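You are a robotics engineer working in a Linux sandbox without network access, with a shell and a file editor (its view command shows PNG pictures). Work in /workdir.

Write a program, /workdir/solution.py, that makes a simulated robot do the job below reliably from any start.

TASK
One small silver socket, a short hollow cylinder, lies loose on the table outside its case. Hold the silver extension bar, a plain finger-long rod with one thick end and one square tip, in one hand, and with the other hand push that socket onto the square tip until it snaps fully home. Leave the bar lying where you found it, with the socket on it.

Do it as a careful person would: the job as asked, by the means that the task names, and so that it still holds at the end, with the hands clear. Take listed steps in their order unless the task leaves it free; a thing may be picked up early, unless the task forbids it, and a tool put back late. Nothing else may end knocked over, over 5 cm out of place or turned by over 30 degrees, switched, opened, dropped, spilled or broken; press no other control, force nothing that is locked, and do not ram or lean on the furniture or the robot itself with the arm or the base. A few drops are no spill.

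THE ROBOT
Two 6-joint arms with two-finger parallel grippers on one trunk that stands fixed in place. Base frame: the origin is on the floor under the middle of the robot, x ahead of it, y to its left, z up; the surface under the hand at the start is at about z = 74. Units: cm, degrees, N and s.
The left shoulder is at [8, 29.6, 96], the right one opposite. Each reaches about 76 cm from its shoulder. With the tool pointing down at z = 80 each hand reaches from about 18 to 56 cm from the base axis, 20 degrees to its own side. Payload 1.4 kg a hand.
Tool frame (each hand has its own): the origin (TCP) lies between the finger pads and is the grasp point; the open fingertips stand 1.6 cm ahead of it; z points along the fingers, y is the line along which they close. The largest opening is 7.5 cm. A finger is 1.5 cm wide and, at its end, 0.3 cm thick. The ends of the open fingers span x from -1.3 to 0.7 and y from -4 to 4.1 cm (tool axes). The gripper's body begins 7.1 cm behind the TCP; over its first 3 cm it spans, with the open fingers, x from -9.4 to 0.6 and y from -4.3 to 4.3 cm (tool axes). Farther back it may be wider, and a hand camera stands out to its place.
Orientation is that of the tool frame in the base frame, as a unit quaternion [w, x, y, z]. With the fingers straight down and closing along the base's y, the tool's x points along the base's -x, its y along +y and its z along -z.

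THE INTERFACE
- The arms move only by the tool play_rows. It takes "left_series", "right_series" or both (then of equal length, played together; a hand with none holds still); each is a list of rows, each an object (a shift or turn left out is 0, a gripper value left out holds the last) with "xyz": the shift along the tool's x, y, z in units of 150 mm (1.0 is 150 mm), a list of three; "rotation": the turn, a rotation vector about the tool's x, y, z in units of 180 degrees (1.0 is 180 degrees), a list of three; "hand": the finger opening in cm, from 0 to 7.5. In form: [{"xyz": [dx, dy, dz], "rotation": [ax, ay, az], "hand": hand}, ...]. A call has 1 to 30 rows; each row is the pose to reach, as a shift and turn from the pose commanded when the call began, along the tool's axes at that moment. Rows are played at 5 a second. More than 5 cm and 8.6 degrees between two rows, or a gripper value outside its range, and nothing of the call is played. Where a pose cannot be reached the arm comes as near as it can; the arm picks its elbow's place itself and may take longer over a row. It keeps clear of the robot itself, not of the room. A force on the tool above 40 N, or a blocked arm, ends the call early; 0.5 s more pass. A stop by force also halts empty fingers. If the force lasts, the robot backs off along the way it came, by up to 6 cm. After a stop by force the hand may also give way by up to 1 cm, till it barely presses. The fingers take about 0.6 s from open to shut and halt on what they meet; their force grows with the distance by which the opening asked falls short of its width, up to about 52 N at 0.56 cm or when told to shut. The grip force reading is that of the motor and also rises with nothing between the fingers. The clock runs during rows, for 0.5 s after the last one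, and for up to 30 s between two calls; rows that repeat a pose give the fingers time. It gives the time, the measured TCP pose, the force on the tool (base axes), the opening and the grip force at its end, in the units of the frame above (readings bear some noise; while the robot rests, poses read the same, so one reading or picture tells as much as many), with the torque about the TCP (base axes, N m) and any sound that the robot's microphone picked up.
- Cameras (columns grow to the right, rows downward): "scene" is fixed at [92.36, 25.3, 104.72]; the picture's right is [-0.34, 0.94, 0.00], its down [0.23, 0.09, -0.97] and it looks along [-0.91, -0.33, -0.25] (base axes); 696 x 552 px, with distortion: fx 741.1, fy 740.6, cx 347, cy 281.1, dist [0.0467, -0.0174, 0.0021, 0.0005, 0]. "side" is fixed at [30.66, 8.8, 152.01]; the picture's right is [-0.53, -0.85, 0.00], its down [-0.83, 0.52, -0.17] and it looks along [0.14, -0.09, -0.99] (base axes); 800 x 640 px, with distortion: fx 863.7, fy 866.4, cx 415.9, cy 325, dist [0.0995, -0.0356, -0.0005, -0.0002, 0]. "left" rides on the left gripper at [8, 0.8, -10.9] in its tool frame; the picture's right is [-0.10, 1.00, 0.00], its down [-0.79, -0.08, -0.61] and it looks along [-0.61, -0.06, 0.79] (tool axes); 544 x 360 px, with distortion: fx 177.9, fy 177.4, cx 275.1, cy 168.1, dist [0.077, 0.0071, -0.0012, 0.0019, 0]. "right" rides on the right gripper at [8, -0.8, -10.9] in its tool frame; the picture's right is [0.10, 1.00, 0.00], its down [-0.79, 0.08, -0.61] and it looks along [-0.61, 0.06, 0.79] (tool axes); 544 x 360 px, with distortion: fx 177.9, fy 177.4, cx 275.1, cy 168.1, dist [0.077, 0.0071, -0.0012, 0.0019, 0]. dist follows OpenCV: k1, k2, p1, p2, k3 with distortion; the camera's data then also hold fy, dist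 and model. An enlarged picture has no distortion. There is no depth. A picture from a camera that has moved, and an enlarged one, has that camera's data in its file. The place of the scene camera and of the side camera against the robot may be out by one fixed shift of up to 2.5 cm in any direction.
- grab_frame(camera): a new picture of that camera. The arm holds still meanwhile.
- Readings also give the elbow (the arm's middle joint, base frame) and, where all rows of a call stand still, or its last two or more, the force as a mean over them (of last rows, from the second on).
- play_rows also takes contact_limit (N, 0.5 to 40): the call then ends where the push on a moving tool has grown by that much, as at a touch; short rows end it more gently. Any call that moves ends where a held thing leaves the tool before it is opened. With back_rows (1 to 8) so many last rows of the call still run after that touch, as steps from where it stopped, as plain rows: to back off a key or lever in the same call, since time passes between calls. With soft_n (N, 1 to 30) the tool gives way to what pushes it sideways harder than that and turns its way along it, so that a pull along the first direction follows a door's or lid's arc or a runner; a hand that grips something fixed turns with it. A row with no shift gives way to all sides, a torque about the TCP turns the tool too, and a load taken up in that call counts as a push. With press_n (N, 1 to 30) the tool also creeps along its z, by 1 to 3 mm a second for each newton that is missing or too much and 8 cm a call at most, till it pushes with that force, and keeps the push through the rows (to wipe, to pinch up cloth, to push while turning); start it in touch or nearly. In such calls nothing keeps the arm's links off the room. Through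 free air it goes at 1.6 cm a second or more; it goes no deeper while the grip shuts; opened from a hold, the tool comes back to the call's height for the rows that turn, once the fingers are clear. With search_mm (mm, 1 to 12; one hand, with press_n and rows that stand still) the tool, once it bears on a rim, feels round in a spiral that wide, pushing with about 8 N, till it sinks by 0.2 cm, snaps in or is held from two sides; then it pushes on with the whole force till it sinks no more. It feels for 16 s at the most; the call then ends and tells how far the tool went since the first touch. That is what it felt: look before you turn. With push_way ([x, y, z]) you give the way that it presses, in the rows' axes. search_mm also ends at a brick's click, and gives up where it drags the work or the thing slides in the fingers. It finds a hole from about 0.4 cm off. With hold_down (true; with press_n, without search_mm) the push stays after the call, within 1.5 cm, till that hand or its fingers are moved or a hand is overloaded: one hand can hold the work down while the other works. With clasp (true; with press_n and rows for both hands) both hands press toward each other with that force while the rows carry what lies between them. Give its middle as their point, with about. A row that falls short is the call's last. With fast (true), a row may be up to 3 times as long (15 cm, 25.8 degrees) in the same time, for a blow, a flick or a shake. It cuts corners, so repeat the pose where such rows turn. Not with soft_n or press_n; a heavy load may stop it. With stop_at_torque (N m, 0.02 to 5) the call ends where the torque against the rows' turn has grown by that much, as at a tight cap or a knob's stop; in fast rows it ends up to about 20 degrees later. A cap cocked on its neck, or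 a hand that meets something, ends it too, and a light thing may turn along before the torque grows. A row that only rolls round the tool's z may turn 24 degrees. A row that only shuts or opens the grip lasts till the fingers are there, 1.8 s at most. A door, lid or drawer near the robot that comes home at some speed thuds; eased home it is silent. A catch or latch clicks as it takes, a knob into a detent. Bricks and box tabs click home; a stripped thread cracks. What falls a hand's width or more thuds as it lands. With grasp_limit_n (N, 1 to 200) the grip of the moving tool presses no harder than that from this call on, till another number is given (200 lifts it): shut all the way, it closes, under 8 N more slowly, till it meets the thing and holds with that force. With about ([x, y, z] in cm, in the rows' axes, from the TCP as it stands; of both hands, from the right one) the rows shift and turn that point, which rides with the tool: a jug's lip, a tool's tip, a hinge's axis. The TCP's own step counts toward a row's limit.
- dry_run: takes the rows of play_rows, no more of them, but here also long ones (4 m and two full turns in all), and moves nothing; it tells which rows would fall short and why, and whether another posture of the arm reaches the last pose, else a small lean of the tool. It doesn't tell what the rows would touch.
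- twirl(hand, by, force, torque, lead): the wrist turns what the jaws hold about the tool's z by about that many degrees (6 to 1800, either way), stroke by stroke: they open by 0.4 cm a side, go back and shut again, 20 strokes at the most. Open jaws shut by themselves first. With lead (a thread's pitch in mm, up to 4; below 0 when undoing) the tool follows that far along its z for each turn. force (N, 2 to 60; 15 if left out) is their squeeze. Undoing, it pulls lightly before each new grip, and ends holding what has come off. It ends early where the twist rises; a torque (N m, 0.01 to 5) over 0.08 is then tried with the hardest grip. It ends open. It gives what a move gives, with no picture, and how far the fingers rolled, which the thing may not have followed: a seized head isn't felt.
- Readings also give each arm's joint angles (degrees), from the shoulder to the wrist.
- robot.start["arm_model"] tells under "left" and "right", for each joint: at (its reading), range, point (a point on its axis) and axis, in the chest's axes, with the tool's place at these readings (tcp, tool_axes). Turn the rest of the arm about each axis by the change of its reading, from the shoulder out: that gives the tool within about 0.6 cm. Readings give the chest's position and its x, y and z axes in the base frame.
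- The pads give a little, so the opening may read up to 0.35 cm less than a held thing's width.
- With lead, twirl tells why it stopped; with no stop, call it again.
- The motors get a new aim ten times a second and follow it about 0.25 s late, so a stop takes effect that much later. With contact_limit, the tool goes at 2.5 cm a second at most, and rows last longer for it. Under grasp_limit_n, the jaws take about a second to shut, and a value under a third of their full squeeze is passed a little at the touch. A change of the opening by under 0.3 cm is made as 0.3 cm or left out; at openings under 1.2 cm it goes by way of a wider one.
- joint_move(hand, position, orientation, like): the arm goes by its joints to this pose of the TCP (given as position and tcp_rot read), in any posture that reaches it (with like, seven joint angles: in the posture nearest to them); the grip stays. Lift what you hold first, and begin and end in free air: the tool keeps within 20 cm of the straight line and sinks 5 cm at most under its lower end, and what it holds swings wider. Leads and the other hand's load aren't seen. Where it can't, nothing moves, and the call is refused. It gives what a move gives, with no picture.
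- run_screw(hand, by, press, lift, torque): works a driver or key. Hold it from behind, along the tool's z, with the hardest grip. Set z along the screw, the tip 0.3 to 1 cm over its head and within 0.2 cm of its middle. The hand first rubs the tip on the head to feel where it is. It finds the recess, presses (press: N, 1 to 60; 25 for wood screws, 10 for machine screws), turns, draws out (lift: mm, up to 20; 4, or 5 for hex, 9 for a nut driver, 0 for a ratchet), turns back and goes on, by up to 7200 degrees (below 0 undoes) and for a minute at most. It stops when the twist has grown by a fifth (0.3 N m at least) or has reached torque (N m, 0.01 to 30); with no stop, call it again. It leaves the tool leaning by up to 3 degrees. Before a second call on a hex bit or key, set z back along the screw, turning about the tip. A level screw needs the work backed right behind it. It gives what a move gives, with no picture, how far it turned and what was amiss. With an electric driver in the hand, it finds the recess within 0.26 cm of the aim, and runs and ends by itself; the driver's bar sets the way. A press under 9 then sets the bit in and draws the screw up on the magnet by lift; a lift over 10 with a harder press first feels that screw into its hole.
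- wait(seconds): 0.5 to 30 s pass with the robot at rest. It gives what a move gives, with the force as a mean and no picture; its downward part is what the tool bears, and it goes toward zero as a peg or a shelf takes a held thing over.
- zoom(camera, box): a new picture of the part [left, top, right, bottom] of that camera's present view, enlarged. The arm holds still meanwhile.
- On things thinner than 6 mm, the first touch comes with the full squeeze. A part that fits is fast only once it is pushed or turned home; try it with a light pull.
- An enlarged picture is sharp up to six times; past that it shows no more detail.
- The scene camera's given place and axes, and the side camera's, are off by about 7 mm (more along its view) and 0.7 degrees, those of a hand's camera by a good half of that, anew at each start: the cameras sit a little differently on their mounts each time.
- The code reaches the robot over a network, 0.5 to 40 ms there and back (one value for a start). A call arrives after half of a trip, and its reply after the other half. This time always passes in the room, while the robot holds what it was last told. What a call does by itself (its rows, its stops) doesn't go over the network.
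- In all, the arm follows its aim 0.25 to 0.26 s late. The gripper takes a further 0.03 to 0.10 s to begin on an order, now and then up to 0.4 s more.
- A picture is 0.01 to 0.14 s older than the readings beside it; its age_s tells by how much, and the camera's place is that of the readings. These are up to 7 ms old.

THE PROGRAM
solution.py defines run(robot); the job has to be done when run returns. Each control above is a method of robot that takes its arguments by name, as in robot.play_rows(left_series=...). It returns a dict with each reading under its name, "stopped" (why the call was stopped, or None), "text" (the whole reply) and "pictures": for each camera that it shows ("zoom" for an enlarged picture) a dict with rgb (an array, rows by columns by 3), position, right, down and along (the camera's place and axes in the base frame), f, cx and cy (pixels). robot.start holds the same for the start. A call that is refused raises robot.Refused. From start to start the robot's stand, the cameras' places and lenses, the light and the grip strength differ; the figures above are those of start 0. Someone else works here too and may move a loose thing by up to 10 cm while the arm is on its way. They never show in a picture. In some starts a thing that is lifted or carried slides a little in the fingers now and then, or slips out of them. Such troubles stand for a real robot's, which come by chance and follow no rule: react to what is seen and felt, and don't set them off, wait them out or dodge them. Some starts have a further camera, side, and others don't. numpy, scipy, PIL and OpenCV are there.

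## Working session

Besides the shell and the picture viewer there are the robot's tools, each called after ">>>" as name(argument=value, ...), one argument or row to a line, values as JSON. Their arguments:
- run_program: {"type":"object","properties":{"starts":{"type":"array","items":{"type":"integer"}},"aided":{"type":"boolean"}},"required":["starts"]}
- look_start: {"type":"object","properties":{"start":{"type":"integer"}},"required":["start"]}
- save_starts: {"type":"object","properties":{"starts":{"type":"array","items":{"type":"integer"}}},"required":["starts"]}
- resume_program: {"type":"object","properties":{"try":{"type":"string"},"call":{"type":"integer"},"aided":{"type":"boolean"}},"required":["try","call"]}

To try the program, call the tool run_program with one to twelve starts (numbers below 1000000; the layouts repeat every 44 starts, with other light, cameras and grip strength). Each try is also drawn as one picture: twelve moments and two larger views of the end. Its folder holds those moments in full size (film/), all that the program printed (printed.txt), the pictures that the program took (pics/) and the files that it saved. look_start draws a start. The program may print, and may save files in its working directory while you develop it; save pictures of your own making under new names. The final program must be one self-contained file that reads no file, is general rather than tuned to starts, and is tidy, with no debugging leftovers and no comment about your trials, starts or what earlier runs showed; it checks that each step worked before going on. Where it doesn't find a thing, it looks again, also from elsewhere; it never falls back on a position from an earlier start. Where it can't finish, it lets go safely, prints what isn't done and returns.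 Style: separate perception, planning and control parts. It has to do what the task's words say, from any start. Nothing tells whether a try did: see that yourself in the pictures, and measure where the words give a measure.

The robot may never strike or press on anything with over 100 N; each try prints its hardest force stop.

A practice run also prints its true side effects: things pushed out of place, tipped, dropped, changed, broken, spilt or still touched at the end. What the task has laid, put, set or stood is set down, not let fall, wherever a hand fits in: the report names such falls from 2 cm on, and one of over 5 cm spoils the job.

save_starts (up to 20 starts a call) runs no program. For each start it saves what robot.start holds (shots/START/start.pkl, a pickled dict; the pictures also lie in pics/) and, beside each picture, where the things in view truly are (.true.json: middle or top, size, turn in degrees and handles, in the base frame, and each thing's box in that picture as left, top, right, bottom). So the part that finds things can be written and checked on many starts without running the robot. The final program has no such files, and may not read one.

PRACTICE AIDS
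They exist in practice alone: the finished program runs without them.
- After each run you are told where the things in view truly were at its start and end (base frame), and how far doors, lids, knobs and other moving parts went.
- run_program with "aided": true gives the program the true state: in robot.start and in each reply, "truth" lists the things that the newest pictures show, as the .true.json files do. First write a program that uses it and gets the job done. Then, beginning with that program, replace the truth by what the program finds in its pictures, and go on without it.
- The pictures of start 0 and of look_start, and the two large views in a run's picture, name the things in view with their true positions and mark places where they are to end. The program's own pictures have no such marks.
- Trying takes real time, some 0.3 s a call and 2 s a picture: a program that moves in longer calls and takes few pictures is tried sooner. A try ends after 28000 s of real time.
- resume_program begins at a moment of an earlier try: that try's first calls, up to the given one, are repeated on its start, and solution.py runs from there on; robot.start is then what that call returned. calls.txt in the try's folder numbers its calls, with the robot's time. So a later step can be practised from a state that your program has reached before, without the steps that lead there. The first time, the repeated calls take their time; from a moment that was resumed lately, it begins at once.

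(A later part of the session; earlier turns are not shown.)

```bash
cd /workdir && cat src/g_plan.py src/h_rig.py
```

```text
# ======================================================================================
# Planning
# ======================================================================================

CARRY_HEIGHT = 4.0  # low, so that a part that slips does not fall far

# How far the hand leans back along the part, whether the mating end points at the hand's camera, and how
# far the hand cants about the part's axis.  The working hold is for the pressing; the others, best first,
# reach a part that points another way or lies far out.
Hold = namedtuple("Hold", "lean backward cant")
HOLDS = [Hold(lean * DEGREE, backward, cant * DEGREE) for cant in (0, 12, -12, 22, -22)
         for lean, backward in ((32, False), (0, False), (0, True), (16, True), (32, True))]
WORKING_HOLD = HOLDS[0]


class Arm:
    """The joints of one arm.  Angles and poses may come in batches."""

    STIFFNESS = np.array([8e3, 8e3, 8e3, 1e3, 1e3, 1e3])  # of the joints' servos, in N cm per radian
    STRAIGHTEST_ELBOW = 26 * DEGREE

    def __init__(self, start, hand):
        model = start["arm_model"][hand]
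        chest = frame(nearest_rotation(start["chest axes"]), start["chest position"])
        self.used = np.flatnonzero(np.any(model["axis"], axis=1))
        self.zero = np.radians(model["at"])[self.used]
        self.low, self.high = (np.radians(model["range"])[self.used] + [2 * DEGREE, -2 * DEGREE]).T
        self.low[2] = max(self.low[2], self.STRAIGHTEST_ELBOW)
        self.points = transform(chest, model["point"])[self.used]
        self.axes = unit(np.array(model["axis"])[self.used]) @ chest[:3, :3].T
        self.tool = chest @ frame(nearest_rotation(model["tool_axes"]), model["tcp"])

    def chain(self, angles, point=(0.0, 0.0, 0.0)):
        """The tool's pose, the Jacobian of a point of the tool, and the places of the joints."""
        link, places, axes = frame(origin=np.zeros(np.shape(angles)[:-1] + (3,))), [], []
        for pivot, axis, angle in zip(self.points, self.axes, np.moveaxis(angles - self.zero, -1, 0)):
            turn = rotation(np.multiply.outer(angle, axis))
            link = link @ frame(turn, pivot - turn @ pivot)
            places.append(link[..., :3, :3] @ pivot + link[..., :3, 3])
            axes.append(link[..., :3, :3] @ axis)
        tool, places, axes = link @ self.tool, np.stack(places, -2), np.stack(axes, -2)
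        levers = (tool[..., :3, :3] @ np.asarray(point) + tool[..., :3, 3])[..., None, :] - places
        return tool, np.swapaxes(np.concatenate([np.cross(axes, levers), axes], -1), -1, -2), places

    def pose(self, angles):
        return self.chain(angles)[0]

    def solve(self, goals, rounds=20):
        """Joint angles for tool poses, and their distance from the joints' limits (below 0: out of reach)."""
        toward = goals[..., :2, 3] - self.points[0, :2]
        angles = np.zeros(goals.shape[:-2] + (6,)) + np.radians([0, 30, 100, 20, 90, 0])
        angles[..., 0] = self.axes[0, 2] * np.arctan2(toward[..., 1], toward[..., 0])
        weights = np.array([1, 1, 1, 20, 20, 20.0])[:, None]
        for _ in range(rounds):
            tool, jacobian, _ = self.chain(angles)
            error, jacobian = steps_from(tool, 0.0, goals)[..., None] * weights, jacobian * weights
            transposed = np.swapaxes(jacobian, -1, -2)
            step = np.linalg.solve(transposed @ jacobian + np.eye(6), transposed @ error)[..., 0]
            step /= np.maximum(1.0, 2 * np.abs(step).max(-1, keepdims=True))
            angles = np.clip(angles + step, self.low, self.high)
        margin = np.minimum(angles - self.low, self.high - angles).min(-1) / DEGREE
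        return angles, margin - 5 * np.linalg.norm(error, axis=(-1, -2))


def hold_pose(part, hold=WORKING_HOLD):
    """How a part is to lie in the fingers: held by its rear end, with the fingertips just off the table."""
    axes = rotation([0.0, hold.lean - np.pi / 2, 0.0])
    overlap = part.radius - 0.12 - 0.8 * abs(hold.cant)
    over_fingertip = frame(axes, [0.55, 0.0, 1.57] - overlap * axes[:, 0])
    return over_fingertip @ (FACING @ screw(0.0, -1.55) if hold.backward else screw(0.0, -0.55))


def upright(pose):
    """The pose rolled about its own axis till its x points down."""
    return pose @ screw(np.arctan2(-pose[..., 2, 1], -pose[..., 2, 0]))


def roll_in_hand(held):
    return np.arctan2(-held[2, 1], held[2, 0])


def unrolled(held):
    return held @ screw(-roll_in_hand(held))


def grasp_pose(part, lying, hold=WORKING_HOLD, height=0.0):
    """The tool pose for a grasp, or above it.  A backward hold comes in along the fingers, to keep the part in view."""
    grasp = upright(lying) @ screw(hold.cant) @ inverse(hold_pose(part, hold))
    return grasp @ screw(0.0, -height) if hold.backward else raised(grasp, height)


def release_pose(thing, lying):
    """The tool pose at which a held part lies so on the table."""
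    return upright(lying) @ screw(thing.hold.cant if thing.hold else 0.0) @ inverse(unrolled(thing.held))


def reaching_hold(arm, part, lying, wanted):
    """The wanted hold if the arm reaches it, or else the best one that it reaches, if any."""
    holds = [wanted] + HOLDS
    low, high = (np.array([grasp_pose(part, lying, hold, height) for hold in holds]) for height in (0.0, 7.0))
    margins = np.minimum(arm.solve(low)[1] - 4.0, arm.solve(high)[1])
    return next((hold for hold, margin in zip(holds, margins) if margin > 0.0), None)


def handy_place(arm, thing, wanted):
    """A pose on the free table near the robot, where a part can be laid and taken anew with the wanted hold."""
    places = np.array([lying_at(thing.part, [38.0, 8.0 * SIDE[thing.hand]], heading)
                       for heading in np.arange(24) * np.pi / 12])
    margins = [arm.solve(tools)[1] for tools in (release_pose(thing, places), grasp_pose(thing.part, places, wanted))]
    return places[np.minimum(*margins).argmax()]


def waiting_pose(hand, height):
    """A tool pose to the hand's own side, clear of the other arm's work."""
    return grasp_pose(BAR, level_frame([34.0, 26.0 * SIDE[hand], TABLE_Z + 0.8 + height], -SIDE[hand] * 60 * DEGREE))


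def lookouts(arm, place):
    """Tool poses from which a hand's camera sees a part's last place, then the table ahead, near, aside and far."""
    side = np.sign(arm.points[0, 1])
    views = [(36, 0, 0, 20), (28, 0, 0, 0), (28, 24 * side, 0, 0), (33, 0, 35, 20), (33, 0, -35, 20), (40, 0, 0, 25)]
    if place is not None:
        way = place[:2, 3] - arm.points[0, :2]
        lean = np.interp(np.linalg.norm(way), [22, 35, 55], [0, 18, 30])
        views.insert(0, (*(place[:2, 3] - (0.7 * lean - 5) * unit(way)), np.arctan2(way[1], way[0]) / DEGREE, lean))
    for x, y, heading, lean in views:
        yield frame(Rotation.from_euler("ZY", [heading, 180 - lean], degrees=True).as_matrix(), [x, y, TABLE_Z + 24.5])


def resampled(wanted, known, angles):
    return np.transpose([np.interp(wanted, known, joint) for joint in angles.T])


def route(arm, start, goal, pace):
    """Poses at most `pace` cm apart on a straight line, along which a level part stays level.

    Where the arm cannot follow the line, it goes by its joints to where it can again, or stops.
    """
    level = grasp_pose(BAR, level_frame([0.0, 0.0, 0.0], 0.0))[:3, :3]
    ends = np.array([start, goal])
    line = np.linspace(*np.c_[ends[:, :3, 3], Rotation.from_matrix(ends[:, :3, :3] @ level.T).as_euler("ZYX")], 40)
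    angles, margins = arm.solve(frame(Rotation.from_euler("ZYX", line[:, 3:]).as_matrix() @ level, line[:, :3]))
    reached = np.union1d(0, np.flatnonzero(margins > -0.5))
    angles = resampled(np.arange(len(line)), reached, angles[reached])
    poses = arm.pose(angles)
    shifts, turns = np.linalg.norm(steps_from(poses[:-1], 0.0, poses[1:]).reshape(-1, 2, 3), axis=2).T
    progress = np.r_[0.0, np.cumsum(np.maximum(shifts / pace, turns / (6 * DEGREE)) + 1e-6)]
    share = np.linspace(0.0, 1.0, int(1.3 * progress[-1]) + 2)[1:]
    share -= 0.3 * np.sin(2 * np.pi * share) / (2 * np.pi)
    return arm.pose(resampled(share * progress[-1], progress, angles))


class Meeting:
    """Where and how the hands bring the parts together.

    The hands are twisted against each other about the parts' axis by 45 to 90 degrees: that lines
    the squares up, keeps the grippers' bodies apart and gives the cameras two different views.
    """

    ASIDE = 9.0  # from there each camera sees the other part in full
    BULK = np.array([[8.0, 0.0, -10.9, 1.0], [0.6, 5.0, -7.0, 1.0], [0.6, -5.0, -7.0, 1.0]]).T

    def __init__(self, arms, bar, socket):
        self.bar, self.socket, self.twist = bar, socket, self.twist_for(bar, socket)
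        mean = np.array([36.0, 0.0, 0.0, 0.0])
        deviation = np.array([3.0, 8.0, 20 * DEGREE, 12 * DEGREE])
        for _ in range(4):
            choices = mean + deviation * RANDOM.normal(size=(150, 4))
            self.axis = self.axes_for(choices)
            best = choices[np.argsort(-self.comfort(arms) + 0.7 * np.abs(choices[:, 1]))[:15]]
            mean, deviation = best.mean(0), 1.2 * best.std(0)
        self.axis = self.axes_for(best[0])

    @staticmethod
    def twist_for(bar, socket):
        twist = (roll_in_hand(bar.held) + roll_in_hand(socket.held)) % (np.pi / 2)
        return twist if twist > np.pi / 4 else twist - np.pi / 2

    def axes_for(self, choices):
        x, y, heading, roll = np.moveaxis(choices, -1, 0)
        origin = np.stack([x, y, np.full_like(x, TABLE_Z + 0.8 + CARRY_HEIGHT)], -1)
        return level_frame(origin, heading - SIDE[self.bar.hand] * np.pi / 2) @ screw(roll)

    def comfort(self, arms):
        """The least distance from a joint limit, less a penalty for coming near the table."""
        worst = np.inf
        for gap, aside in ((5.0, self.ASIDE), (SEATED_GAP, 0.0)):
            for hand, tools in self.tools(gap, aside).items():
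                angles, margin = arms[hand].solve(tools, 12)
                wrist = arms[hand].chain(angles)[2][:, 3:, 2].min(1)
                lowest = np.minimum(wrist - 4.0, (tools @ self.BULK)[:, 2].min(1) - 2.0)
                worst = np.minimum(worst, margin - 5 * np.maximum(0.0, TABLE_Z + 3.0 - lowest))
        return worst

    def tools(self, gap, aside=0.0):
        """Both tool poses for a gap; the socket's hand may stand aside, toward the side that it leans to."""
        beside = shifted(self.axis, -np.sign(self.twist) * aside * self.axis[..., :3, 1])
        bar = self.axis @ screw(-self.twist / 2, -BAR.length - gap / 2)
        socket = beside @ screw(self.twist / 2, SOCKET.length + gap / 2) @ FACING
        return {self.bar.hand: bar @ inverse(unrolled(self.bar.held)),
                self.socket.hand: socket @ inverse(unrolled(self.socket.held))}


def touch(rows, push=0.0, side=(0.0, 0.0), gap=0.0, offset=0.0, tilt=0.0, roll=0.0):
    """A leg of Pressing: its rows, then the tip's force on the socket and the misfit to aim for at its end."""
    return rows, np.r_[side, push, offset, offset, gap, np.radians([-tilt, tilt, roll])]


class Pressing:
    """Rows that make the soft arms press the parts together.

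    A joint's torque grows with the angle by which it trails its command, so each joint is
    commanded ahead by just the angle that gives the wanted force at the contact.
    """

    def __init__(self, rig, pair):
        bar, socket = pair.things
        axes = (rig.tool(bar.hand) @ bar.held)[:3, :3]
        self.arms, self.rest, self.gains = rig.arms, {}, {}
        self.last, self.trim = np.zeros(9), np.r_[0.0, 0.0, 0.0, -pair.misfit()]
        for thing, sign in ((bar, 1.0), (socket, -1.0)):
            self.rest[thing.hand] = rig.angles(thing.hand)
            jacobian = rig.arms[thing.hand].chain(self.rest[thing.hand], on_axis(thing.held, thing.part.length))[1]
            self.gains[thing.hand] = sign * np.vstack([axes.T @ jacobian[:3] / Arm.STIFFNESS,
                                                       -np.linalg.solve(jacobian, block_diag(axes, axes)).T / 2])

    def paths(self, *legs):
        states = [self.last]
        for rows, end in legs:
            states += list(np.linspace(states[-1], end + self.trim, rows + 1)[1:])
        self.last = states[-1]
        return {hand: self.arms[hand].pose(rest + np.array(states[1:]) @ self.gains[hand])
                for hand, rest in self.rest.items()}
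# ======================================================================================
# Control: the arms
# ======================================================================================

class Rig:
    """Both arms: what they were told, what they read, and the moves that the job is made of."""

    FRICTION = np.radians([0.2, 0.8, 0.3, 0.4, 0.4, 0.4])  # by which a joint stops short of its command
    FINEST = np.radians([0.025, 0.025, 0.03, 0.05, 0.06, 0.12])  # joint errors that are left alone

    def __init__(self, robot):
        self.robot, self.reading, self.snapped = robot, robot.start, False
        self.arms = {hand: Arm(robot.start, hand) for hand in HANDS}
        self.commanded = {hand: self.reported(hand) for hand in HANDS}
        self.lag = {hand: np.outer([-1, 1], self.FRICTION) for hand in HANDS}

    def reported(self, hand):
        w, x, y, z = self.reading[hand + "_tcp_rot"]
        return frame(Rotation.from_quat([x, y, z, w]).as_matrix(), self.reading[hand + "_position"])

    def angles(self, hand):
        """The joint angles, with their rounding reduced by means of the pose reading."""
        angles = np.radians(self.reading[hand + "_joint angles"])[self.arms[hand].used]
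        tool, jacobian, _ = self.arms[hand].chain(angles)
        weights = 1 / np.repeat([0.012, 0.0008, 0.0006, 0.0006], 3)
        error = np.r_[steps_from(tool, 0.0, self.reported(hand)), np.zeros(6)]
        return angles + least_squares(np.vstack([jacobian, np.eye(6)]) * weights[:, None], error * weights)

    def tool(self, hand):
        return self.arms[hand].pose(self.angles(hand))

    def opening(self, hand):
        return self.reading[hand + "_width"]

    def rows(self, hand, poses, opening):
        steps = steps_from(np.eye(4), 0.0, inverse(self.commanded[hand]) @ poses)
        grip = {} if opening is None else {"hand": float(opening)}
        return [{"xyz": (step[:3] / 15).tolist(), "rotation": (step[3:] / np.pi).tolist(), **grip} for step in steps]

    def call(self, control, **arguments):
        try:
            self.reading = control(**arguments)
        except self.robot.Refused as refusal:
            raise Setback(f"a move was refused: {refusal}") from refusal
        self.snapped |= "snap" in self.reading["text"]
        if self.reading["stopped"]:
            self.commanded = {hand: self.reported(hand) for hand in HANDS}
            raise Setback(self.reading["stopped"].split(";")[0])

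    def anchor(self):
        """Commands the arms to stay where they are, so that their command is known again."""
        self.commanded = {hand: self.reported(hand) for hand in HANDS}
        reading = self.reading
        for hand in HANDS:
            self.call(self.robot.joint_move, hand=hand, position=reading[hand + "_position"],
                      orientation=reading[hand + "_tcp_rot"], like=reading[hand + "_joint angles"])

    def play(self, paths, opening=None):
        """Plays the hands' paths together; a shorter one waits at its end."""
        count = max(len(path) for path in paths.values())
        for first in range(0, count, 30):
            numbers = np.arange(first, min(first + 30, count))
            pieces = {hand: np.asarray(path)[np.minimum(numbers, len(path) - 1)] for hand, path in paths.items()}
            self.call(self.robot.play_rows,
                      **{hand + "_series": self.rows(hand, piece, opening) for hand, piece in pieces.items()})
            if "out of reach" in self.reading["text"]:
                self.anchor()
                raise Setback("an arm fell short of its path")
            self.commanded.update({hand: piece[-1] for hand, piece in pieces.items()})

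    def move(self, goals, opening=None, pace=2.5):
        paths = {hand: route(self.arms[hand], self.commanded[hand], goal, pace) for hand, goal in goals.items()}
        self.play({hand: [*path, path[-1]] for hand, path in paths.items()}, opening)

    def grip(self, hand, opening, rows=4):
        self.play({hand: [self.commanded[hand]] * rows}, opening)

    def correction(self, hand, goal, point):
        """The error of a point of the tool, and joint steps against it that spare the stiffest joint."""
        tool, jacobian, _ = self.arms[hand].chain(self.angles(hand), point)
        error = np.r_[transform(goal, point) - transform(tool, point), turn_between(tool, goal)]
        weights = np.repeat([1.0, 2.0, 0.05, 0.05], 3)
        system, wanted = np.vstack([jacobian, np.eye(6)]) * weights[:, None], np.r_[error, np.zeros(6)] * weights
        steps = least_squares(system, wanted)
        if abs(steps[1]) < 0.6 * DEGREE:
            steps = np.insert(least_squares(np.delete(system, 1, 1), wanted), 1, 0.0)
        return error, steps

    def settle(self, hand, goal, tolerance, point=(0.0, 0.0, 0.0), tries=7):
        """Brings a point of the tool to its goal against the joints' friction, which it learns."""
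        lag = self.lag[hand]
        for _ in range(tries):
            error, steps = self.correction(hand, goal, point)
            if np.linalg.norm(error[:3]) < tolerance and np.linalg.norm(error[3:]) < 1.5 * DEGREE:
                return
            before, moving, ways = self.angles(hand), np.abs(steps) > self.FINEST, (steps > 0).astype(int)
            command = before + np.where(moving, steps + lag[ways, np.arange(6)], lag.mean(0))
            self.move({hand: self.arms[hand].pose(command)}, pace=1.5)
            after = self.angles(hand)
            for joint in np.flatnonzero(moving):
                way = np.sign(steps[joint])
                if (after[joint] - before[joint]) * way > 0.06 * DEGREE:
                    lag[ways[joint], joint] += (command[joint] - after[joint] - lag[ways[joint], joint]) / 2
                else:
                    lag[ways[joint], joint] += way * 0.075 * DEGREE
            np.clip(lag, -3 * self.FRICTION, 3 * self.FRICTION, out=lag)

    def reach(self, hand, goal, tolerance, opening=None, pace=2.5, point=(0.0, 0.0, 0.0)):
        self.move({hand: goal}, opening, pace)
        self.settle(hand, goal, tolerance, point)

    def lower(self, hand, expected):
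        """Lowers the hand by about this much, and on till the table stops it."""
        self.move({hand: raised(self.commanded[hand], -expected)}, pace=0.4)
        for _ in range(6):
            height = self.tool(hand)[2, 3]
            self.move({hand: raised(self.commanded[hand], -0.5)}, pace=0.3)
            if self.tool(hand)[2, 3] > height - 0.2:
                return
```

```bash
cd /workdir && cat src/a_geometry.py src/b_shapes.py src/c_fit.py
```

```text
"""Push a loose socket onto the square tip of an extension bar, with two arms.

One hand takes the bar by its thick end, the other the socket by its hex end, so that each hand
camera looks along its own part at the other one.  The cameras line the parts up just above the
table, the arms press them together, and the bar is laid back where it was found.

Units are cm, radians and N.  Poses are 4x4 matrices.  A part's frame has its origin in the
part's rear face and its z along the axis, toward the end that mates.
"""
from collections import namedtuple

import cv2
import numpy as np
from scipy.linalg import block_diag
from scipy.spatial.transform import Rotation

HANDS = ("left", "right")
OTHER = {"left": "right", "right": "left"}
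SIDE = {"left": 1.0, "right": -1.0}
TABLE_Z = 74.0
DEGREE = np.pi / 180
RANDOM = np.random.default_rng(0)


class Setback(Exception):
    """A step did not work; the job goes on from whatever state things are in."""


# ======================================================================================
# Geometry
# ======================================================================================

def unit(vector):
    vector = np.asarray(vector, float)
    return vector / np.linalg.norm(vector, axis=-1, keepdims=True)


def least_squares(matrix, wanted):
    return np.linalg.lstsq(matrix, wanted, rcond=None)[0]


def rotation(vector):
    return Rotation.from_rotvec(vector).as_matrix()


def nearest_rotation(axes):
    """The rotation whose columns are nearest to these three axes."""
    left, _, right = np.linalg.svd(np.transpose(axes))
    return left @ right


def turn_between(start, end):
    """Rotation vector, in the outer frame, that takes one orientation to another."""
    return Rotation.from_matrix(end[..., :3, :3] @ np.swapaxes(start[..., :3, :3], -1, -2)).as_rotvec()


def frame(axes=np.eye(3), origin=(0.0, 0.0, 0.0)):
    pose = np.zeros(np.broadcast_shapes(np.shape(axes)[:-2], np.shape(origin)[:-1]) + (4, 4))
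    pose[..., :3, :3], pose[..., :3, 3], pose[..., 3, 3] = axes, origin, 1.0
    return pose


def inverse(pose):
    return frame(pose[:3, :3].T, -pose[:3, :3].T @ pose[:3, 3])


def transform(pose, points):
    return np.asarray(points, float) @ pose[:3, :3].T + pose[:3, 3]


def shifted(pose, shift):
    return frame(pose[..., :3, :3], pose[..., :3, 3] + shift)


def raised(pose, height):
    return shifted(pose, [0.0, 0.0, height])


def screw(angle=0.0, distance=0.0):
    """A turn about z and a shift along it."""
    return frame(rotation(np.multiply.outer(angle, [0.0, 0.0, 1.0])), [0.0, 0.0, distance])


def on_axis(pose, distance):
    return pose[..., :3, 3] + distance * pose[..., :3, 2]


def heading_of(pose):
    return np.arctan2(pose[1, 2], pose[0, 2])


def level_frame(origin, heading):
    """A frame with its z level along the heading and its x straight down."""
    return frame(screw(heading)[..., :3, :3] @ [[0, 0, 1], [0, 1, 0], [-1, 0, 0]], origin)


def nudged(pose, pivot, steps):
    """Poses shifted and turned by steps (n x 6) about the point `pivot` of their own z axis."""
    axes = rotation(steps[..., 3:]) @ pose[..., :3, :3]
    return frame(axes, on_axis(pose, pivot) + steps[..., :3] - pivot * axes[..., 2])


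def steps_from(reference, pivot, poses):
    """The reverse of nudged."""
    return np.concatenate([on_axis(poses, pivot) - on_axis(reference, pivot), turn_between(reference, poses)], -1)


def apart(pose, other, lever):
    """How far two poses differ, with a turn counted by what it does at a lever."""
    return np.linalg.norm(pose[:3, 3] - other[:3, 3]) + lever * np.linalg.norm(turn_between(pose, other))


def spread(pose, across, along, tilt, roll, depth=0.0):
    """Covariance of a part's pose (tilt and roll in degrees; depth along the line from the origin)."""
    axial, ray = np.outer(pose[:3, 2], pose[:3, 2]), unit(pose[:3, 3])
    radial = np.eye(3) - axial
    return block_diag(across ** 2 * radial + along ** 2 * axial + depth ** 2 * np.outer(ray, ray),
                      (tilt ** 2 * radial + roll ** 2 * axial) * DEGREE ** 2)


FACING = frame(np.diag([1.0, -1.0, -1.0]))


# ======================================================================================
# Perception: the shapes that are looked for
# ======================================================================================

Edges = namedtuple("Edges", "points tangents weights")


def circle_edge(radius, z, weight, count=32):
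    angle = np.arange(count) * 2 * np.pi / count
    cos, sin = np.cos(angle), np.sin(angle)
    return Edges(np.c_[radius * cos, radius * sin, np.full(count, z)], np.c_[-sin, cos, 0 * cos],
                 np.full(count, weight))


def line_edge(start, end, weight, count):
    start, end = np.array(start, float), np.array(end, float)
    share = (np.arange(count)[:, None] + 0.5) / count
    return Edges(start + share * (end - start), np.tile(unit(end - start), (count, 1)), np.full(count, weight))


def corners(half_width, z, sides):
    angle = (np.arange(sides) + 0.5) * 2 * np.pi / sides
    radius = np.broadcast_to(half_width, 2) / np.cos(np.pi / sides)
    return np.c_[radius[0] * np.cos(angle), radius[1] * np.sin(angle), np.full(sides, z)]


def polygon_edges(half_width, z, sides, weight):
    points = corners(half_width, z, sides)
    return [line_edge(points[i - 1], points[i], weight, 24 // sides) for i in range(sides)]


def joined(edges):
    return Edges(*(np.concatenate(column) for column in zip(*edges)))


class Part:
    """A turned part: its profile (z, radius), its sharp edges and perhaps a square tip."""

    RAY_STEPS = np.r_[0.06, 0.1, np.arange(0.2, 3, 0.12), np.arange(3, 20, 0.3)][:, None]

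    def __init__(self, name, profile, edges, period, tip=None):
        self.name, self.profile, self.tip = name, np.array(profile, float), tip
        self.period = period  # roll within which either end shows all its looks
        self.radius = self.profile[0, 1]
        self.length = tip[2] if tip else self.profile[-1, 0]
        if tip:
            half, start, end = tip
            edges = edges + polygon_edges(half, end, 4, 1.3) + polygon_edges(half, start, 4, 0.6)
            edges += [line_edge(a, b, 1.0, 5) for a, b in zip(corners(half, start, 4), corners(half, end, 4))]
        self.sharp = joined(edges)

    def rolls(self):
        """Rolls to try where the roll is not known."""
        return np.arange(0, self.period - 1e-6, 15 * DEGREE)

    def contains(self, points, margin=-0.025):
        z, radius = points[..., 2], np.hypot(points[..., 0], points[..., 1])
        inside = (z > -margin) & (z < self.profile[-1, 0] + margin) & (radius < np.interp(z, *self.profile.T) + margin)
        if self.tip:
            half, start, end = self.tip
            inside |= (z > start) & (z < end + margin) & (np.abs(points[..., :2]).max(-1) < half + margin)
        return inside

    def side_lines(self, eye, up):
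        """The outline of the round side and, if it is known which way is up, the horizon mirrored in it."""
        bearing, distance = np.arctan2(eye[1], eye[0]), np.hypot(eye[0], eye[1])
        for (z0, r0), (z1, r1) in zip(self.profile[:-1], self.profile[1:]):
            grazing = (r0 + (r1 - r0) / (z1 - z0) * (eye[2] - z0)) / distance
            if abs(grazing) < 1 and z1 - z0 > 0.12:
                lines = [(side * np.arccos(grazing), 0.6) for side in (1, -1)]
                if up is not None and z1 - z0 > 1.0:
                    zenith = np.angle(complex(*up[:2]) / complex(*eye[:2]))
                    lines += [(zenith / 2 + side * np.pi / 4, 0.4) for side in (1, -1)]
                for angle, weight in lines:
                    cos, sin = np.cos(bearing + angle), np.sin(bearing + angle)
                    yield line_edge([r0 * cos, r0 * sin, z0], [r1 * cos, r1 * sin, z1], weight,
                                    max(1, int((z1 - z0) / 0.2)))

    def edges(self, eye, hides=None, up=None):
        """The edges that show from the eye; `hides` tells which points lie inside other things."""
        points, tangents, weights = joined([self.sharp, *self.side_lines(eye, up)])
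        rays = unit(eye - points)
        way = points[:, None] + rays[:, None] * self.RAY_STEPS
        free = ~(self.contains(way) | (hides(way) if hides else False)).any(1)
        points, tangents, weights, rays = points[free], tangents[free], weights[free], rays[free]
        apart = np.linalg.norm(rays[:, None] - rays, axis=2) * np.linalg.norm(eye)
        runs = unit(np.cross(tangents, rays) + 1e-9)
        crowding = (np.exp(-(apart / 0.11) ** 2) * (runs @ runs.T) ** 8).sum(1)
        return Edges(points, tangents, 1.3 * weights / np.maximum(crowding, 1.0))

    def streaks(self, eye):
        """Lines along the side that faces the eye: reflections on polished metal run that way."""
        z, angle = np.meshgrid(np.linspace(0.3, self.profile[-1, 0] - 0.3, 8), np.linspace(-0.6, 0.6, 5))
        z, angle = z.ravel(), angle.ravel() + np.arctan2(eye[1], eye[0])
        radius = np.interp(z, *self.profile.T)
        return Edges(np.c_[radius * np.cos(angle), radius * np.sin(angle), z], np.tile([0, 0, 1.0], (40, 1)), np.ones(40))


class Fingers:
    """The two fingers in the tool frame."""

    def __init__(self, opening):
        self.half = opening / 2

    def contains(self, points, margin=0.04):
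        x, y, back = points[..., 0], np.abs(points[..., 1]) - self.half, 1.6 - points[..., 2]
        thickness = 0.3 + 0.195 * back + 0.25 * np.maximum(back - 2.8, 0)
        return ((back > -margin) & (x < 0.57 + margin) & (x > -0.52 - 0.91 * back - margin)
                & (y > -margin) & (y < thickness + margin))

    def edges(self, *_):
        lines = [([0.57, 0.36, 1.3], [0.57, 0.83, -1.1], 14), ([-0.7, 0, 1.4], [-2.25, 0, -0.3], 12),
                 ([0.3, 0, 1.6], [-0.45, 0, 1.6], 4), ([0.52, 0.08, 1.55], [0.52, 0.22, 1.55], 3)]
        outward = np.array([0, self.half, 0])
        return joined([line_edge((start + outward) * [1, side, 1], (end + outward) * [1, side, 1], 1.0, count)
                       for start, end, count in lines for side in (1, -1)])


BAR_PROFILE = [(0, 0.83), (1.77, 0.83), (2.15, 0.605), (6.38, 0.605), (6.47, 0.485)]
BAR_EDGES = [circle_edge(0.81, 0, 1.0), circle_edge(0.83, 1.29, 0.7), *polygon_edges((0.475, 0.52), 0, 4, 1.3)]
BAR = Part("bar", BAR_PROFILE, BAR_EDGES, np.pi, tip=(0.47, 6.47, 7.5))
SOCKET = Part("socket", [(0, 0.805), (1.33, 0.805), (1.43, 0.815), (2.5, 0.815)],
              [circle_edge(0.775, 0, 1.0), circle_edge(0.76, 1.38, 0.7), circle_edge(0.79, 2.5, 1.0),
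               *polygon_edges(0.54, 0, 6, 1.3), *polygon_edges((0.468, 0.515), 2.5, 4, 1.3)], np.pi / 2)
HEX_ROLLS = np.arange(3) * np.pi / 3  # the hex end leaves these open for the square end
SEATED_GAP = -1.0  # from the end of the tip to the socket's face, when the socket is home
FITTED_BAR = Part("bar with its socket", BAR_PROFILE + [(6.5, 0.815), (9.0, 0.805)],
                  BAR_EDGES + [circle_edge(0.79, 6.5, 1.0), circle_edge(0.8, 7.62, 0.7), circle_edge(0.775, 9.0, 1.0)],
                  np.pi)


# ======================================================================================
# Perception: fitting a shape to the edges in a picture
# ======================================================================================

Fit = namedtuple("Fit", "pose score information")
NO_FIT = Fit(np.eye(4), 0.0, np.zeros((6, 6)))


class Picture:
    """An undistorted picture, as a field of edge directions that does not depend on the light."""

    def __init__(self, data):
        self.rgb, self.focal, self.centre = data["rgb"], data["f"], np.array([data["cx"], data["cy"]])
        self.up = np.array([data[axis][2] for axis in ("right", "down", "along")])
        image = 16 * np.sqrt(cv2.GaussianBlur(self.rgb.astype(np.float32), (0, 0), 1.0) + 10)
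        dx, dy = cv2.Sobel(image, -1, 1, 0, scale=1 / 8), cv2.Sobel(image, -1, 0, 1, scale=1 / 8)
        cos, sin = (dx * dx - dy * dy).mean(2), (2 * dx * dy).mean(2)
        energy = np.hypot(cos, sin) + 1e-9
        cos, sin, slope = cos / energy, sin / energy, np.sqrt(energy)
        noise = max(0.8, 3 * np.percentile(slope, 30))
        weight = slope / (noise + 0.6 * slope + 0.9 * cv2.GaussianBlur(slope, (0, 0), 3))
        field = weight[..., None] * np.dstack([cos, sin, cos * cos - sin * sin, 2 * cos * sin])
        self.fields = {0: field.astype(np.float32)}

    def field(self, blur):
        if blur not in self.fields:
            self.fields[blur] = cv2.GaussianBlur(self.fields[0], (0, 0), blur) * np.float32(np.hypot(1, blur / 2))
        return self.fields[blur]

    def pixels(self, points):
        return points[..., :2] / points[..., 2:] * self.focal + self.centre

    def project(self, edges, poses):
        """Edge points in the camera frame, their pixels and their normals in the picture."""
        axes = np.swapaxes(poses[:, :3, :3], 1, 2)
        points, tangents = edges.points @ axes + poses[:, None, :3, 3], edges.tangents @ axes
        run = unit(tangents[..., :2] - points[..., :2] / points[..., 2:] * tangents[..., 2:] + 1e-12)
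        return points, self.pixels(points), run[..., ::-1] * [-1, 1]

    def strength(self, pixels, normals, blur):
        """How clearly an edge with this normal runs through each pixel."""
        cos, sin = normals[..., 0] ** 2 - normals[..., 1] ** 2, 2 * normals[..., 0] * normals[..., 1]
        places = pixels.reshape(-1, *pixels.shape[-2:]).astype(np.float32)
        found = cv2.remap(self.field(blur), places, None, cv2.INTER_LINEAR).reshape(pixels.shape[:-1] + (4,))
        return (0.6 * (found[..., 0] * cos + found[..., 1] * sin)
                + 0.4 * (found[..., 2] * (cos * cos - sin * sin) + found[..., 3] * 2 * cos * sin))

    def scores(self, edges, poses, blur=0):
        _, pixels, normals = self.project(edges, poses)
        return self.strength(pixels, normals, blur) @ edges.weights / max(edges.weights.sum(), 25.0)


class Search:
    """Finds a shape near an expected pose (camera frame), within a covariance about the pivot."""

    CHAINS = 24

    def __init__(self, picture, shape, expected, covariance, pivot, hides, horizon):
        self.picture, self.shape, self.expected, self.pivot = picture, shape, expected, pivot
        self.covariance, self.prior = covariance, np.linalg.inv(covariance + 1e-10 * np.eye(6))
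        self.hides = hides  # for points in the camera frame
        self.horizon = horizon  # whether the shape is free to mirror the table's horizon

    def edges(self, pose):
        hides = self.hides and (lambda points: self.hides(transform(pose, points), pose))
        return self.shape.edges(inverse(pose)[:3, 3], hides, self.picture.up @ pose[:3, :3] if self.horizon else None)

    def merit(self, edges, poses, blur):
        steps = steps_from(self.expected, self.pivot, poses)
        return self.picture.scores(edges, poses, blur) - 0.004 * ((steps @ self.prior) * steps).sum(1)

    def best(self, edges, poses, blur, count):
        return poses[np.argsort(-self.merit(edges, poses, blur))[:count]]

    def climb(self, edges, poses, widths):
        """Gauss-Newton steps that pull each edge point onto the picture's edge within a width."""
        offsets = np.linspace(-2, 2, 9)[:, None]
        for width in widths:
            points, pixels, normals = self.picture.project(edges, poses)
            across = pixels[:, None] + width * offsets[..., None] * normals[:, None]
            pull = self.picture.strength(across, normals[:, None], 0 if width < 2.5 else 1.5 if width < 5 else 4)
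            pull = np.maximum(pull, 0) ** 3 * np.exp(-offsets ** 2 / 2)
            total = pull.sum(1) + 1e-9
            miss = width * (pull * offsets).sum(1) / total
            depth = points[..., 2:]
            slope = np.concatenate([normals, -(normals * points[..., :2]).sum(-1, keepdims=True) / depth], -1)
            slope *= self.picture.focal / depth
            jacobian = np.concatenate([slope, np.cross(points - on_axis(poses, self.pivot)[:, None], slope)], -1)
            trust = edges.weights * total / (total + 0.15) / (2 * width) ** 2
            weighted = np.swapaxes(jacobian * trust[..., None], 1, 2)
            information = weighted @ jacobian
            away = steps_from(self.expected, self.pivot, poses)
            steps = np.linalg.solve(information + self.prior, 1.5 * weighted @ miss[..., None] - self.prior @ away[..., None])
            poses = nudged(poses, self.pivot, steps[..., 0])
        return poses, information

    def scan(self):
        """Rough poses: a grid across the line of sight, then random depths and tilts."""
        edges, place = self.edges(self.expected), on_axis(self.expected, self.pivot)
        if len(edges.points) < 8 or place[2] < 3.0:
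            return []
        ray = unit(place)
        sideways = unit(np.cross([0, 1, 0], ray))
        plane = np.array([sideways, np.cross(ray, sideways)])
        pitch = 4 * place[2] / self.picture.focal
        reach = 2.5 * np.sqrt(np.diag(plane @ self.covariance[:3, :3] @ plane.T))
        nx, ny = np.minimum(reach / pitch, 40).astype(int) + 1
        grid = np.mgrid[-nx:nx + 1, -ny:ny + 1].reshape(2, -1).T * pitch @ plane
        poses = self.best(edges, shifted(self.expected, grid), 4, 12)
        steps = RANDOM.multivariate_normal(np.zeros(6), self.covariance, 600)
        jitter = RANDOM.normal(0, min(pitch / 2, reach.min() / 2.5), (600, 2)) @ plane
        steps[:, :3] = np.outer(steps[:, :3] @ ray, ray) + jitter
        steps[:12] = 0
        poses = self.best(edges, nudged(poses[np.arange(600) % len(poses)], self.pivot, steps), 4, self.CHAINS)
        return self.best(edges, self.climb(edges, poses, (6, 6, 4, 4, 3, 3, 2, 2))[0], 1.5, 2)

    def polish(self, pose):
        edges = self.edges(pose)
        if len(edges.points) < 8:
            return NO_FIT._replace(pose=pose)
        scatter = np.linalg.inv(self.climb(edges, pose[None], (2,))[1][0] / 40 + self.prior)
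        steps = RANDOM.multivariate_normal(np.zeros(6), (scatter + scatter.T) / 2, self.CHAINS)
        steps[0] = 0
        poses, information = self.climb(edges, nudged(pose, self.pivot, steps), (2.4, 2.4, 2, 2, 1.5, 1.5, 1.2, 1.2, 1.2))
        merits = self.merit(edges, poses, 0)
        best = merits.argmax()
        return Fit(poses[best], float(merits[best]), information[best])


def fit_shape(picture, shape, expected, covariance, pivot=0.0, hides=None, rolls=(0.0,), horizon=False):
    """The best fit over the given rolls, and the roll that it started from."""
    rough = []
    for roll in rolls:
        search = Search(picture, shape, expected @ screw(roll), covariance, pivot, hides, horizon)
        rough += [(search.merit(search.edges(pose), pose[None], 1.5)[0], roll, search, pose) for pose in search.scan()]
    fits = [(search.polish(pose), roll) for _, roll, search, pose in sorted(rough, key=lambda r: -r[0])[:4]]
    return max(fits, key=lambda f: f[0].score, default=(NO_FIT._replace(pose=expected), 0.0))


def streakiness(picture, part, poses):
    """A bonus for each of some nearby poses, as far as the picture's streaks run along the part."""
    return 0.4 * picture.scores(part.streaks(inverse(poses[len(poses) // 2])[:3, 3]), poses)
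```

```bash
cd /workdir && cat src/d_camera.py src/e_search.py src/f_pair.py; cat dev/build.sh
```

```text
# ======================================================================================
# Perception: the hand cameras
# ======================================================================================

SEEN, CLEARLY_SEEN = 0.33, 0.45  # scores from which a fit counts as the thing itself


class Camera:
    """A hand's camera.  Poses that go in and out are in that hand's tool frame."""

    SHARPEST = 6.0

    def __init__(self, robot, hand, tool):
        data = robot.start["pictures"][hand]
        self.robot, self.hand, self.calibration_score = robot, hand, SEEN
        axes = nearest_rotation([data["right"], data["down"], data["along"]])
        self.mount = self.given_mount = inverse(tool) @ frame(axes, data["position"])
        self.size = np.array(data["rgb"].shape[1::-1], float)
        self.matrix = np.array([[data["f"], 0, data["cx"]], [0, data.get("fy", data["f"]), data["cy"]], [0, 0, 1]])
        self.distortion = np.array(data.get("dist", np.zeros(5)), float)

    def framing(self, points, margin):
        """The middle and the magnification of a picture that shows these points."""
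        points = transform(inverse(self.mount), points)
        pixels = cv2.projectPoints(points, np.zeros(3), np.zeros(3), self.matrix, self.distortion)[0][:, 0]
        border = margin * self.matrix[0, 0] / np.maximum(points[:, 2:], 1.0)
        low, high = (pixels - border).min(0), (pixels + border).max(0)
        return (low + high) / 2, np.clip((self.size / (high - low)).min(), 1.0, self.SHARPEST)

    def zoom(self, middle, magnification):
        half = self.size / 2 / magnification
        middle = np.clip(middle, half, self.size - half)
        reply = self.robot.zoom(camera=self.hand, box=np.r_[middle - half, middle + half].tolist())
        return Picture(reply["pictures"]["zoom"])

    def look_at(self, part, pose, margin):
        return self.zoom(*self.framing(transform(pose, [[0, 0, 0], [0, 0, part.length]]), margin))

    def calibrate(self, opening):
        """Corrects the camera's place on the hand from where it sees the open fingers; the clearest view counts."""
        picture = self.zoom(*self.framing([[0, opening / 2, 1.6], [0, -opening / 2, 1.6], [0, 0, -1.5]], 2.2))
        expected = inverse(self.given_mount)
        fit, _ = fit_shape(picture, Fingers(opening), expected, spread(expected, 0.5, 0.5, 0.1, 0.1))
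        if fit.score > self.calibration_score:
            self.mount, self.calibration_score = inverse(fit.pose), fit.score

    def locate(self, picture, part, poses, opening, doubt, rolls=(0.0,)):
        """The best fit of a part near one of some poses; doubt gives the arguments of spread."""
        def hides(points, _):
            return Fingers(opening).contains(transform(self.mount, points))

        fits = [fit_shape(picture, part, expected, spread(expected, *doubt), part.length / 2, hides, rolls, True)[0]
                for expected in inverse(self.mount) @ poses]
        fit = max(fits, key=lambda fit: fit.score + streakiness(picture, part, fit.pose[None])[0])
        return fit._replace(pose=self.mount @ fit.pose)
# ======================================================================================
# Perception: a part somewhere on the table
# ======================================================================================

def lying_at(part, middle, heading):
    """The pose of a part that lies on the table with its middle over this point."""
    return level_frame([middle[0], middle[1], TABLE_Z + part.radius], heading) @ screw(0.0, -part.length / 2)


def reversed_pose(part, pose):
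    """The pose of the part in the same place, end for end."""
    return pose @ screw(0.0, part.length) @ FACING


def levelled(part, pose):
    """The pose turned about the part's middle till the part lies level."""
    return level_frame(on_axis(pose, part.length / 2), heading_of(pose)) @ screw(0.0, -part.length / 2)


def glinting_spots(picture, eye, part, count=3):
    """Points of the table with a patch of sharp contrasts of the part's size, and plain table around it."""
    image = np.log(cv2.GaussianBlur(picture.rgb.astype(np.float32).mean(2), (0, 0), 1.0) + 15)
    slope = np.hypot(cv2.Sobel(image, -1, 1, 0), cv2.Sobel(image, -1, 0, 1)) / 8
    busy = cv2.GaussianBlur(np.clip((slope - 4 * np.median(slope)) / 0.03, 0, 1), (0, 0), 1.5)
    x, y = np.mgrid[18:74:0.25, -45:45:0.25]
    table = np.dstack([x, y, np.full_like(x, TABLE_Z + part.radius)])
    points = transform(inverse(eye), table)
    points[..., 2] = np.maximum(points[..., 2], 0.1)
    busy = cv2.remap(busy, picture.pixels(points).astype(np.float32), None, cv2.INTER_LINEAR, borderValue=0.2)
    u, v = np.mgrid[-7:7.1:0.25, -7:7.1:0.25]
    scores = np.zeros_like(busy)
    for heading in np.arange(0, np.pi, np.pi / 16):
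        along, across = u * np.cos(heading) + v * np.sin(heading), v * np.cos(heading) - u * np.sin(heading)
        distance = np.hypot(np.maximum(np.abs(along) - part.length / 2 + 0.7, 0), across)
        inside, ring = distance < 0.7, np.abs(distance - 2.3) < 0.5
        scores = np.maximum(scores, cv2.filter2D(busy, -1, inside / inside.sum() - 1.3 * ring / ring.sum()))
    spots = []
    while len(spots) < count and scores.max() > 0.35:
        spots.append(table[np.unravel_index(scores.argmax(), scores.shape)])
        scores[np.linalg.norm(table - spots[-1], axis=2) < part.length / 2 + 1.5] = 0
    return spots


def rough_poses(picture, eye, part, middle, count=4):
    """The likeliest poses of a part that lies near a point of the table, over all headings."""
    shifts = np.c_[np.mgrid[-1.35:1.4:0.15, -1.35:1.4:0.15].reshape(2, -1).T, np.zeros(19 * 19)]
    trials = []
    for heading in np.arange(0, 2 * np.pi, min(0.2, 0.7 / part.length)):
        pose = lying_at(part, middle, heading)
        edges, poses = part.edges(transform(inverse(pose), eye[:3, 3])), inverse(eye) @ shifted(pose, shifts)
        scores = picture.scores(edges, poses, 4) + streakiness(picture, part, poses)
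        trials.append((scores.max(), eye @ poses[scores.argmax()]))
    best = []
    for _, pose in sorted(trials, key=lambda trial: -trial[0]):
        if all(pose[:3, 2] @ other[:3, 2] < np.cos(20 * DEGREE) for other in best):
            best.append(pose)
    return best[:count]
# ======================================================================================
# Perception: the two held parts against each other
# ======================================================================================

class Thing:
    """What is known of the bar or the socket."""

    def __init__(self, part, hand):
        self.part, self.hand = part, hand
        self.held = None  # its pose in the tool frame, while it is in the hand
        self.hold = None  # which of the planned holds that is, unless it has slid far from it
        self.place = None  # where it was last known to be


class Pair:
    """Kalman filter over each part's pose in its hand and the skew between the two arms' readings."""

    SKEW = slice(12, 18)

    def __init__(self, rig, cameras, bar, socket):
        self.rig, self.cameras, self.things = rig, cameras, (bar, socket)
        self.skew = np.eye(4)
        self.covariance = block_diag(*[spread(thing.held, 0.15, 0.25, 2.0, 6.0) for thing in self.things],
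                                     np.zeros((6, 6)))
        self.loosen_skew(1.5, 3.0)

    def readings(self):
        return [self.rig.tool(thing.hand) for thing in self.things]

    def changed(self, readings, change):
        held = [nudged(thing.held, 0.0, change[6 * i:6 * i + 6]) for i, thing in enumerate(self.things)]
        face = frame(origin=on_axis(self.skew @ readings[1] @ self.things[1].held, SOCKET.length))
        return held, nudged(face, 0.0, change[self.SKEW]) @ inverse(face) @ self.skew

    def poses(self, readings, change=np.zeros(18)):
        """Both tools and both parts, in the frame that the bar's arm reads."""
        held, skew = self.changed(readings, change)
        tools = [readings[0], skew @ readings[1]]
        return tools, [tool @ pose for tool, pose in zip(tools, held)]

    def face(self):
        """The socket's face as seen from the end of the tip, and the quarter turn nearest to its roll."""
        _, (bar, socket) = self.poses(self.readings())
        face = inverse(bar @ screw(0.0, BAR.length)) @ socket @ screw(0.0, SOCKET.length) @ FACING
        return face, np.round(np.arctan2(face[1, 0], face[0, 0]) / (np.pi / 2)) * np.pi / 2

    def misfit(self):
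        """Shift (two sideways, then the gap) and turn of the socket against the tip, in the bar's axes."""
        face, quarter = self.face()
        return steps_from(screw(quarter), 0.0, face)

    def socket_tool(self, gap):
        """The pose to be read from the socket's arm when the socket is in line, at this gap."""
        bar, socket = self.things
        face = self.rig.tool(bar.hand) @ bar.held @ screw(self.face()[1], BAR.length + gap)
        return inverse(self.skew) @ face @ FACING @ screw(0.0, -SOCKET.length) @ inverse(socket.held)

    def sliding(self, index):
        """The covariance of a part's sliding between the flat pads."""
        block, covariance = slice(6 * index, 6 * index + 6), np.zeros((18, 18))
        covariance[block, block] = np.diag(np.square([0.4, 0.0, 0.4, 0.0, 6 * DEGREE, 0.0]))
        covariance[block, block] += spread(self.things[index].held, 0.03, 0.03, 0.5, 8.0)
        return covariance

    def loosen_skew(self, shift, turn):
        self.covariance[self.SKEW, self.SKEW] += np.diag([shift ** 2] * 3 + [(turn * DEGREE) ** 2] * 3)

    def pictures(self, readings):
        """For each camera, a picture of each part: a single one where that is sharp enough."""
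        tools, parts = self.poses(readings)
        pictures = {}
        for viewer, thing in enumerate(self.things):
            camera, far = self.cameras[thing.hand], self.things[1 - viewer].part.length
            own = transform(inverse(tools[viewer]) @ parts[viewer], [[0, 0, 0], [0, 0, thing.part.length]])
            other = transform(inverse(tools[viewer]) @ parts[1 - viewer], [[0, 0, far], [0, 0, max(0.0, far - 4)]])
            margin = 1.15 + 2 * np.sqrt(self.covariance[self.SKEW, self.SKEW].diagonal()[:3].max())
            middle, magnification = camera.framing(np.vstack([own, other]), 1.15)
            if magnification > 3.5 and margin < 2.0:
                pictures[viewer, 0] = pictures[viewer, 1] = camera.zoom(middle, magnification)
            else:
                pictures[viewer, viewer] = camera.zoom(*camera.framing(own, 1.3))
                pictures[viewer, 1 - viewer] = camera.zoom(*camera.framing(other, margin))
        return pictures

    def blockers(self, readings, viewer, index):
        """Tells which points of a camera's frame lie in the fingers or in the other part."""
        tools, parts = self.poses(readings)
        eye = tools[viewer] @ self.cameras[self.things[viewer].hand].mount
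        fingers = [Fingers(self.rig.opening(thing.hand)) for thing in self.things]

        def hides(points, pose):
            moved = parts[index] @ inverse(pose)
            frames = [eye, eye] if viewer == index else [moved if i == index else eye for i in (0, 1)]
            hidden = self.things[1 - index].part.contains(transform(inverse(parts[1 - index]) @ eye, points))
            for i in (0, 1):
                margin = 0.15 if i == viewer != index else 0.04  # or their outline would pass for the far part's
                hidden |= fingers[i].contains(transform(inverse(tools[i]) @ frames[i], points), margin)
            return hidden
        return hides

    def sight(self, picture, readings, viewer, index, rolls=(0.0,)):
        """Fits one part in one camera's picture, takes the result into the filter and gives its score."""
        thing, mount = self.things[index], self.cameras[self.things[viewer].hand].mount
        pivot, hides = (0.0 if viewer == index else thing.part.length), self.blockers(readings, viewer, index)

        def predicted(change):
            tools, parts = self.poses(readings, change)
            return inverse(tools[viewer] @ mount) @ parts[index]

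        expected = predicted(np.zeros(18))
        jacobian = steps_from(expected, pivot, np.array([predicted(step) for step in 1e-4 * np.eye(18)])).T / 1e-4
        noise = spread(expected, 0.01, 0.01, 0.2, 0.5, 0.05)
        prior = jacobian @ self.covariance @ jacobian.T + noise
        fit, roll = fit_shape(picture, thing.part, expected, prior, pivot, hides, rolls)
        if viewer == index:
            loose = prior + jacobian @ self.sliding(index) @ jacobian.T
            slid, _ = fit_shape(picture, thing.part, expected, loose, pivot, hides)
            if slid.score > fit.score + 0.1:
                self.covariance = self.covariance + self.sliding(index)
                fit, prior = slid, loose
        if fit.score > SEEN:
            thing.held = thing.held @ screw(roll)
            certainty = np.linalg.inv(prior)
            error = np.linalg.inv(fit.information + 1e-6 * certainty) + noise
            gain = self.covariance @ jacobian.T @ certainty
            held, self.skew = self.changed(readings, gain @ steps_from(expected @ screw(roll), pivot, fit.pose))
            self.things[0].held, self.things[1].held = held
            covariance = self.covariance - gain @ (prior - np.linalg.inv(np.linalg.inv(error) + certainty)) @ gain.T
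            self.covariance = (covariance + covariance.T) / 2
        return fit.score

    def state(self):
        return self.things[0].held, self.things[1].held, self.skew, self.covariance.copy()

    def restore(self, state):
        self.things[0].held, self.things[1].held, self.skew, covariance = state
        self.covariance = covariance.copy()

    def look(self, square_rolls=(0.0,)):
        """Updates all from both cameras; either one is tried as the first to find the other hand's part."""
        rolls = (square_rolls, (0.0,))
        for _ in range(3):
            readings = self.readings()
            self.covariance += (self.sliding(0) + self.sliding(1)) / 300
            pictures = self.pictures(readings)
            own = [self.sight(pictures[i, i], readings, i, i) for i in (0, 1)]
            before, trials = self.state(), []
            for viewers in ((0, 1), (1, 0)):
                across = {i: self.sight(pictures[i, 1 - i], readings, i, 1 - i, rolls[i]) for i in viewers}
                if min(own) > SEEN and across[0] > (SEEN if across[1] > SEEN else CLEARLY_SEEN):
                    trials.append((across[0] + across[1], self.state()))
                self.restore(before)
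            if trials:
                self.restore(max(trials, key=lambda trial: trial[0])[1])
                return
            self.loosen_skew(0.5, 1.5)
        raise Setback("the two parts are not seen together")
#!/bin/bash
# usage: build.sh [extra dev files]  -> solution.py
cd /workdir
python3 - "$@" <<'P'
import sys,glob
parts=[open(f).read().strip('\n') for f in sorted(glob.glob('src/*.py'))]
text='\n\n\n'.join(parts)+'\n'
open('dev/full.py','w').write(text)
for f in sys.argv[1:]: text+=open('dev/'+f).read()
open('solution.py','w').write(text)
compile(text,'solution.py','exec')
P
```

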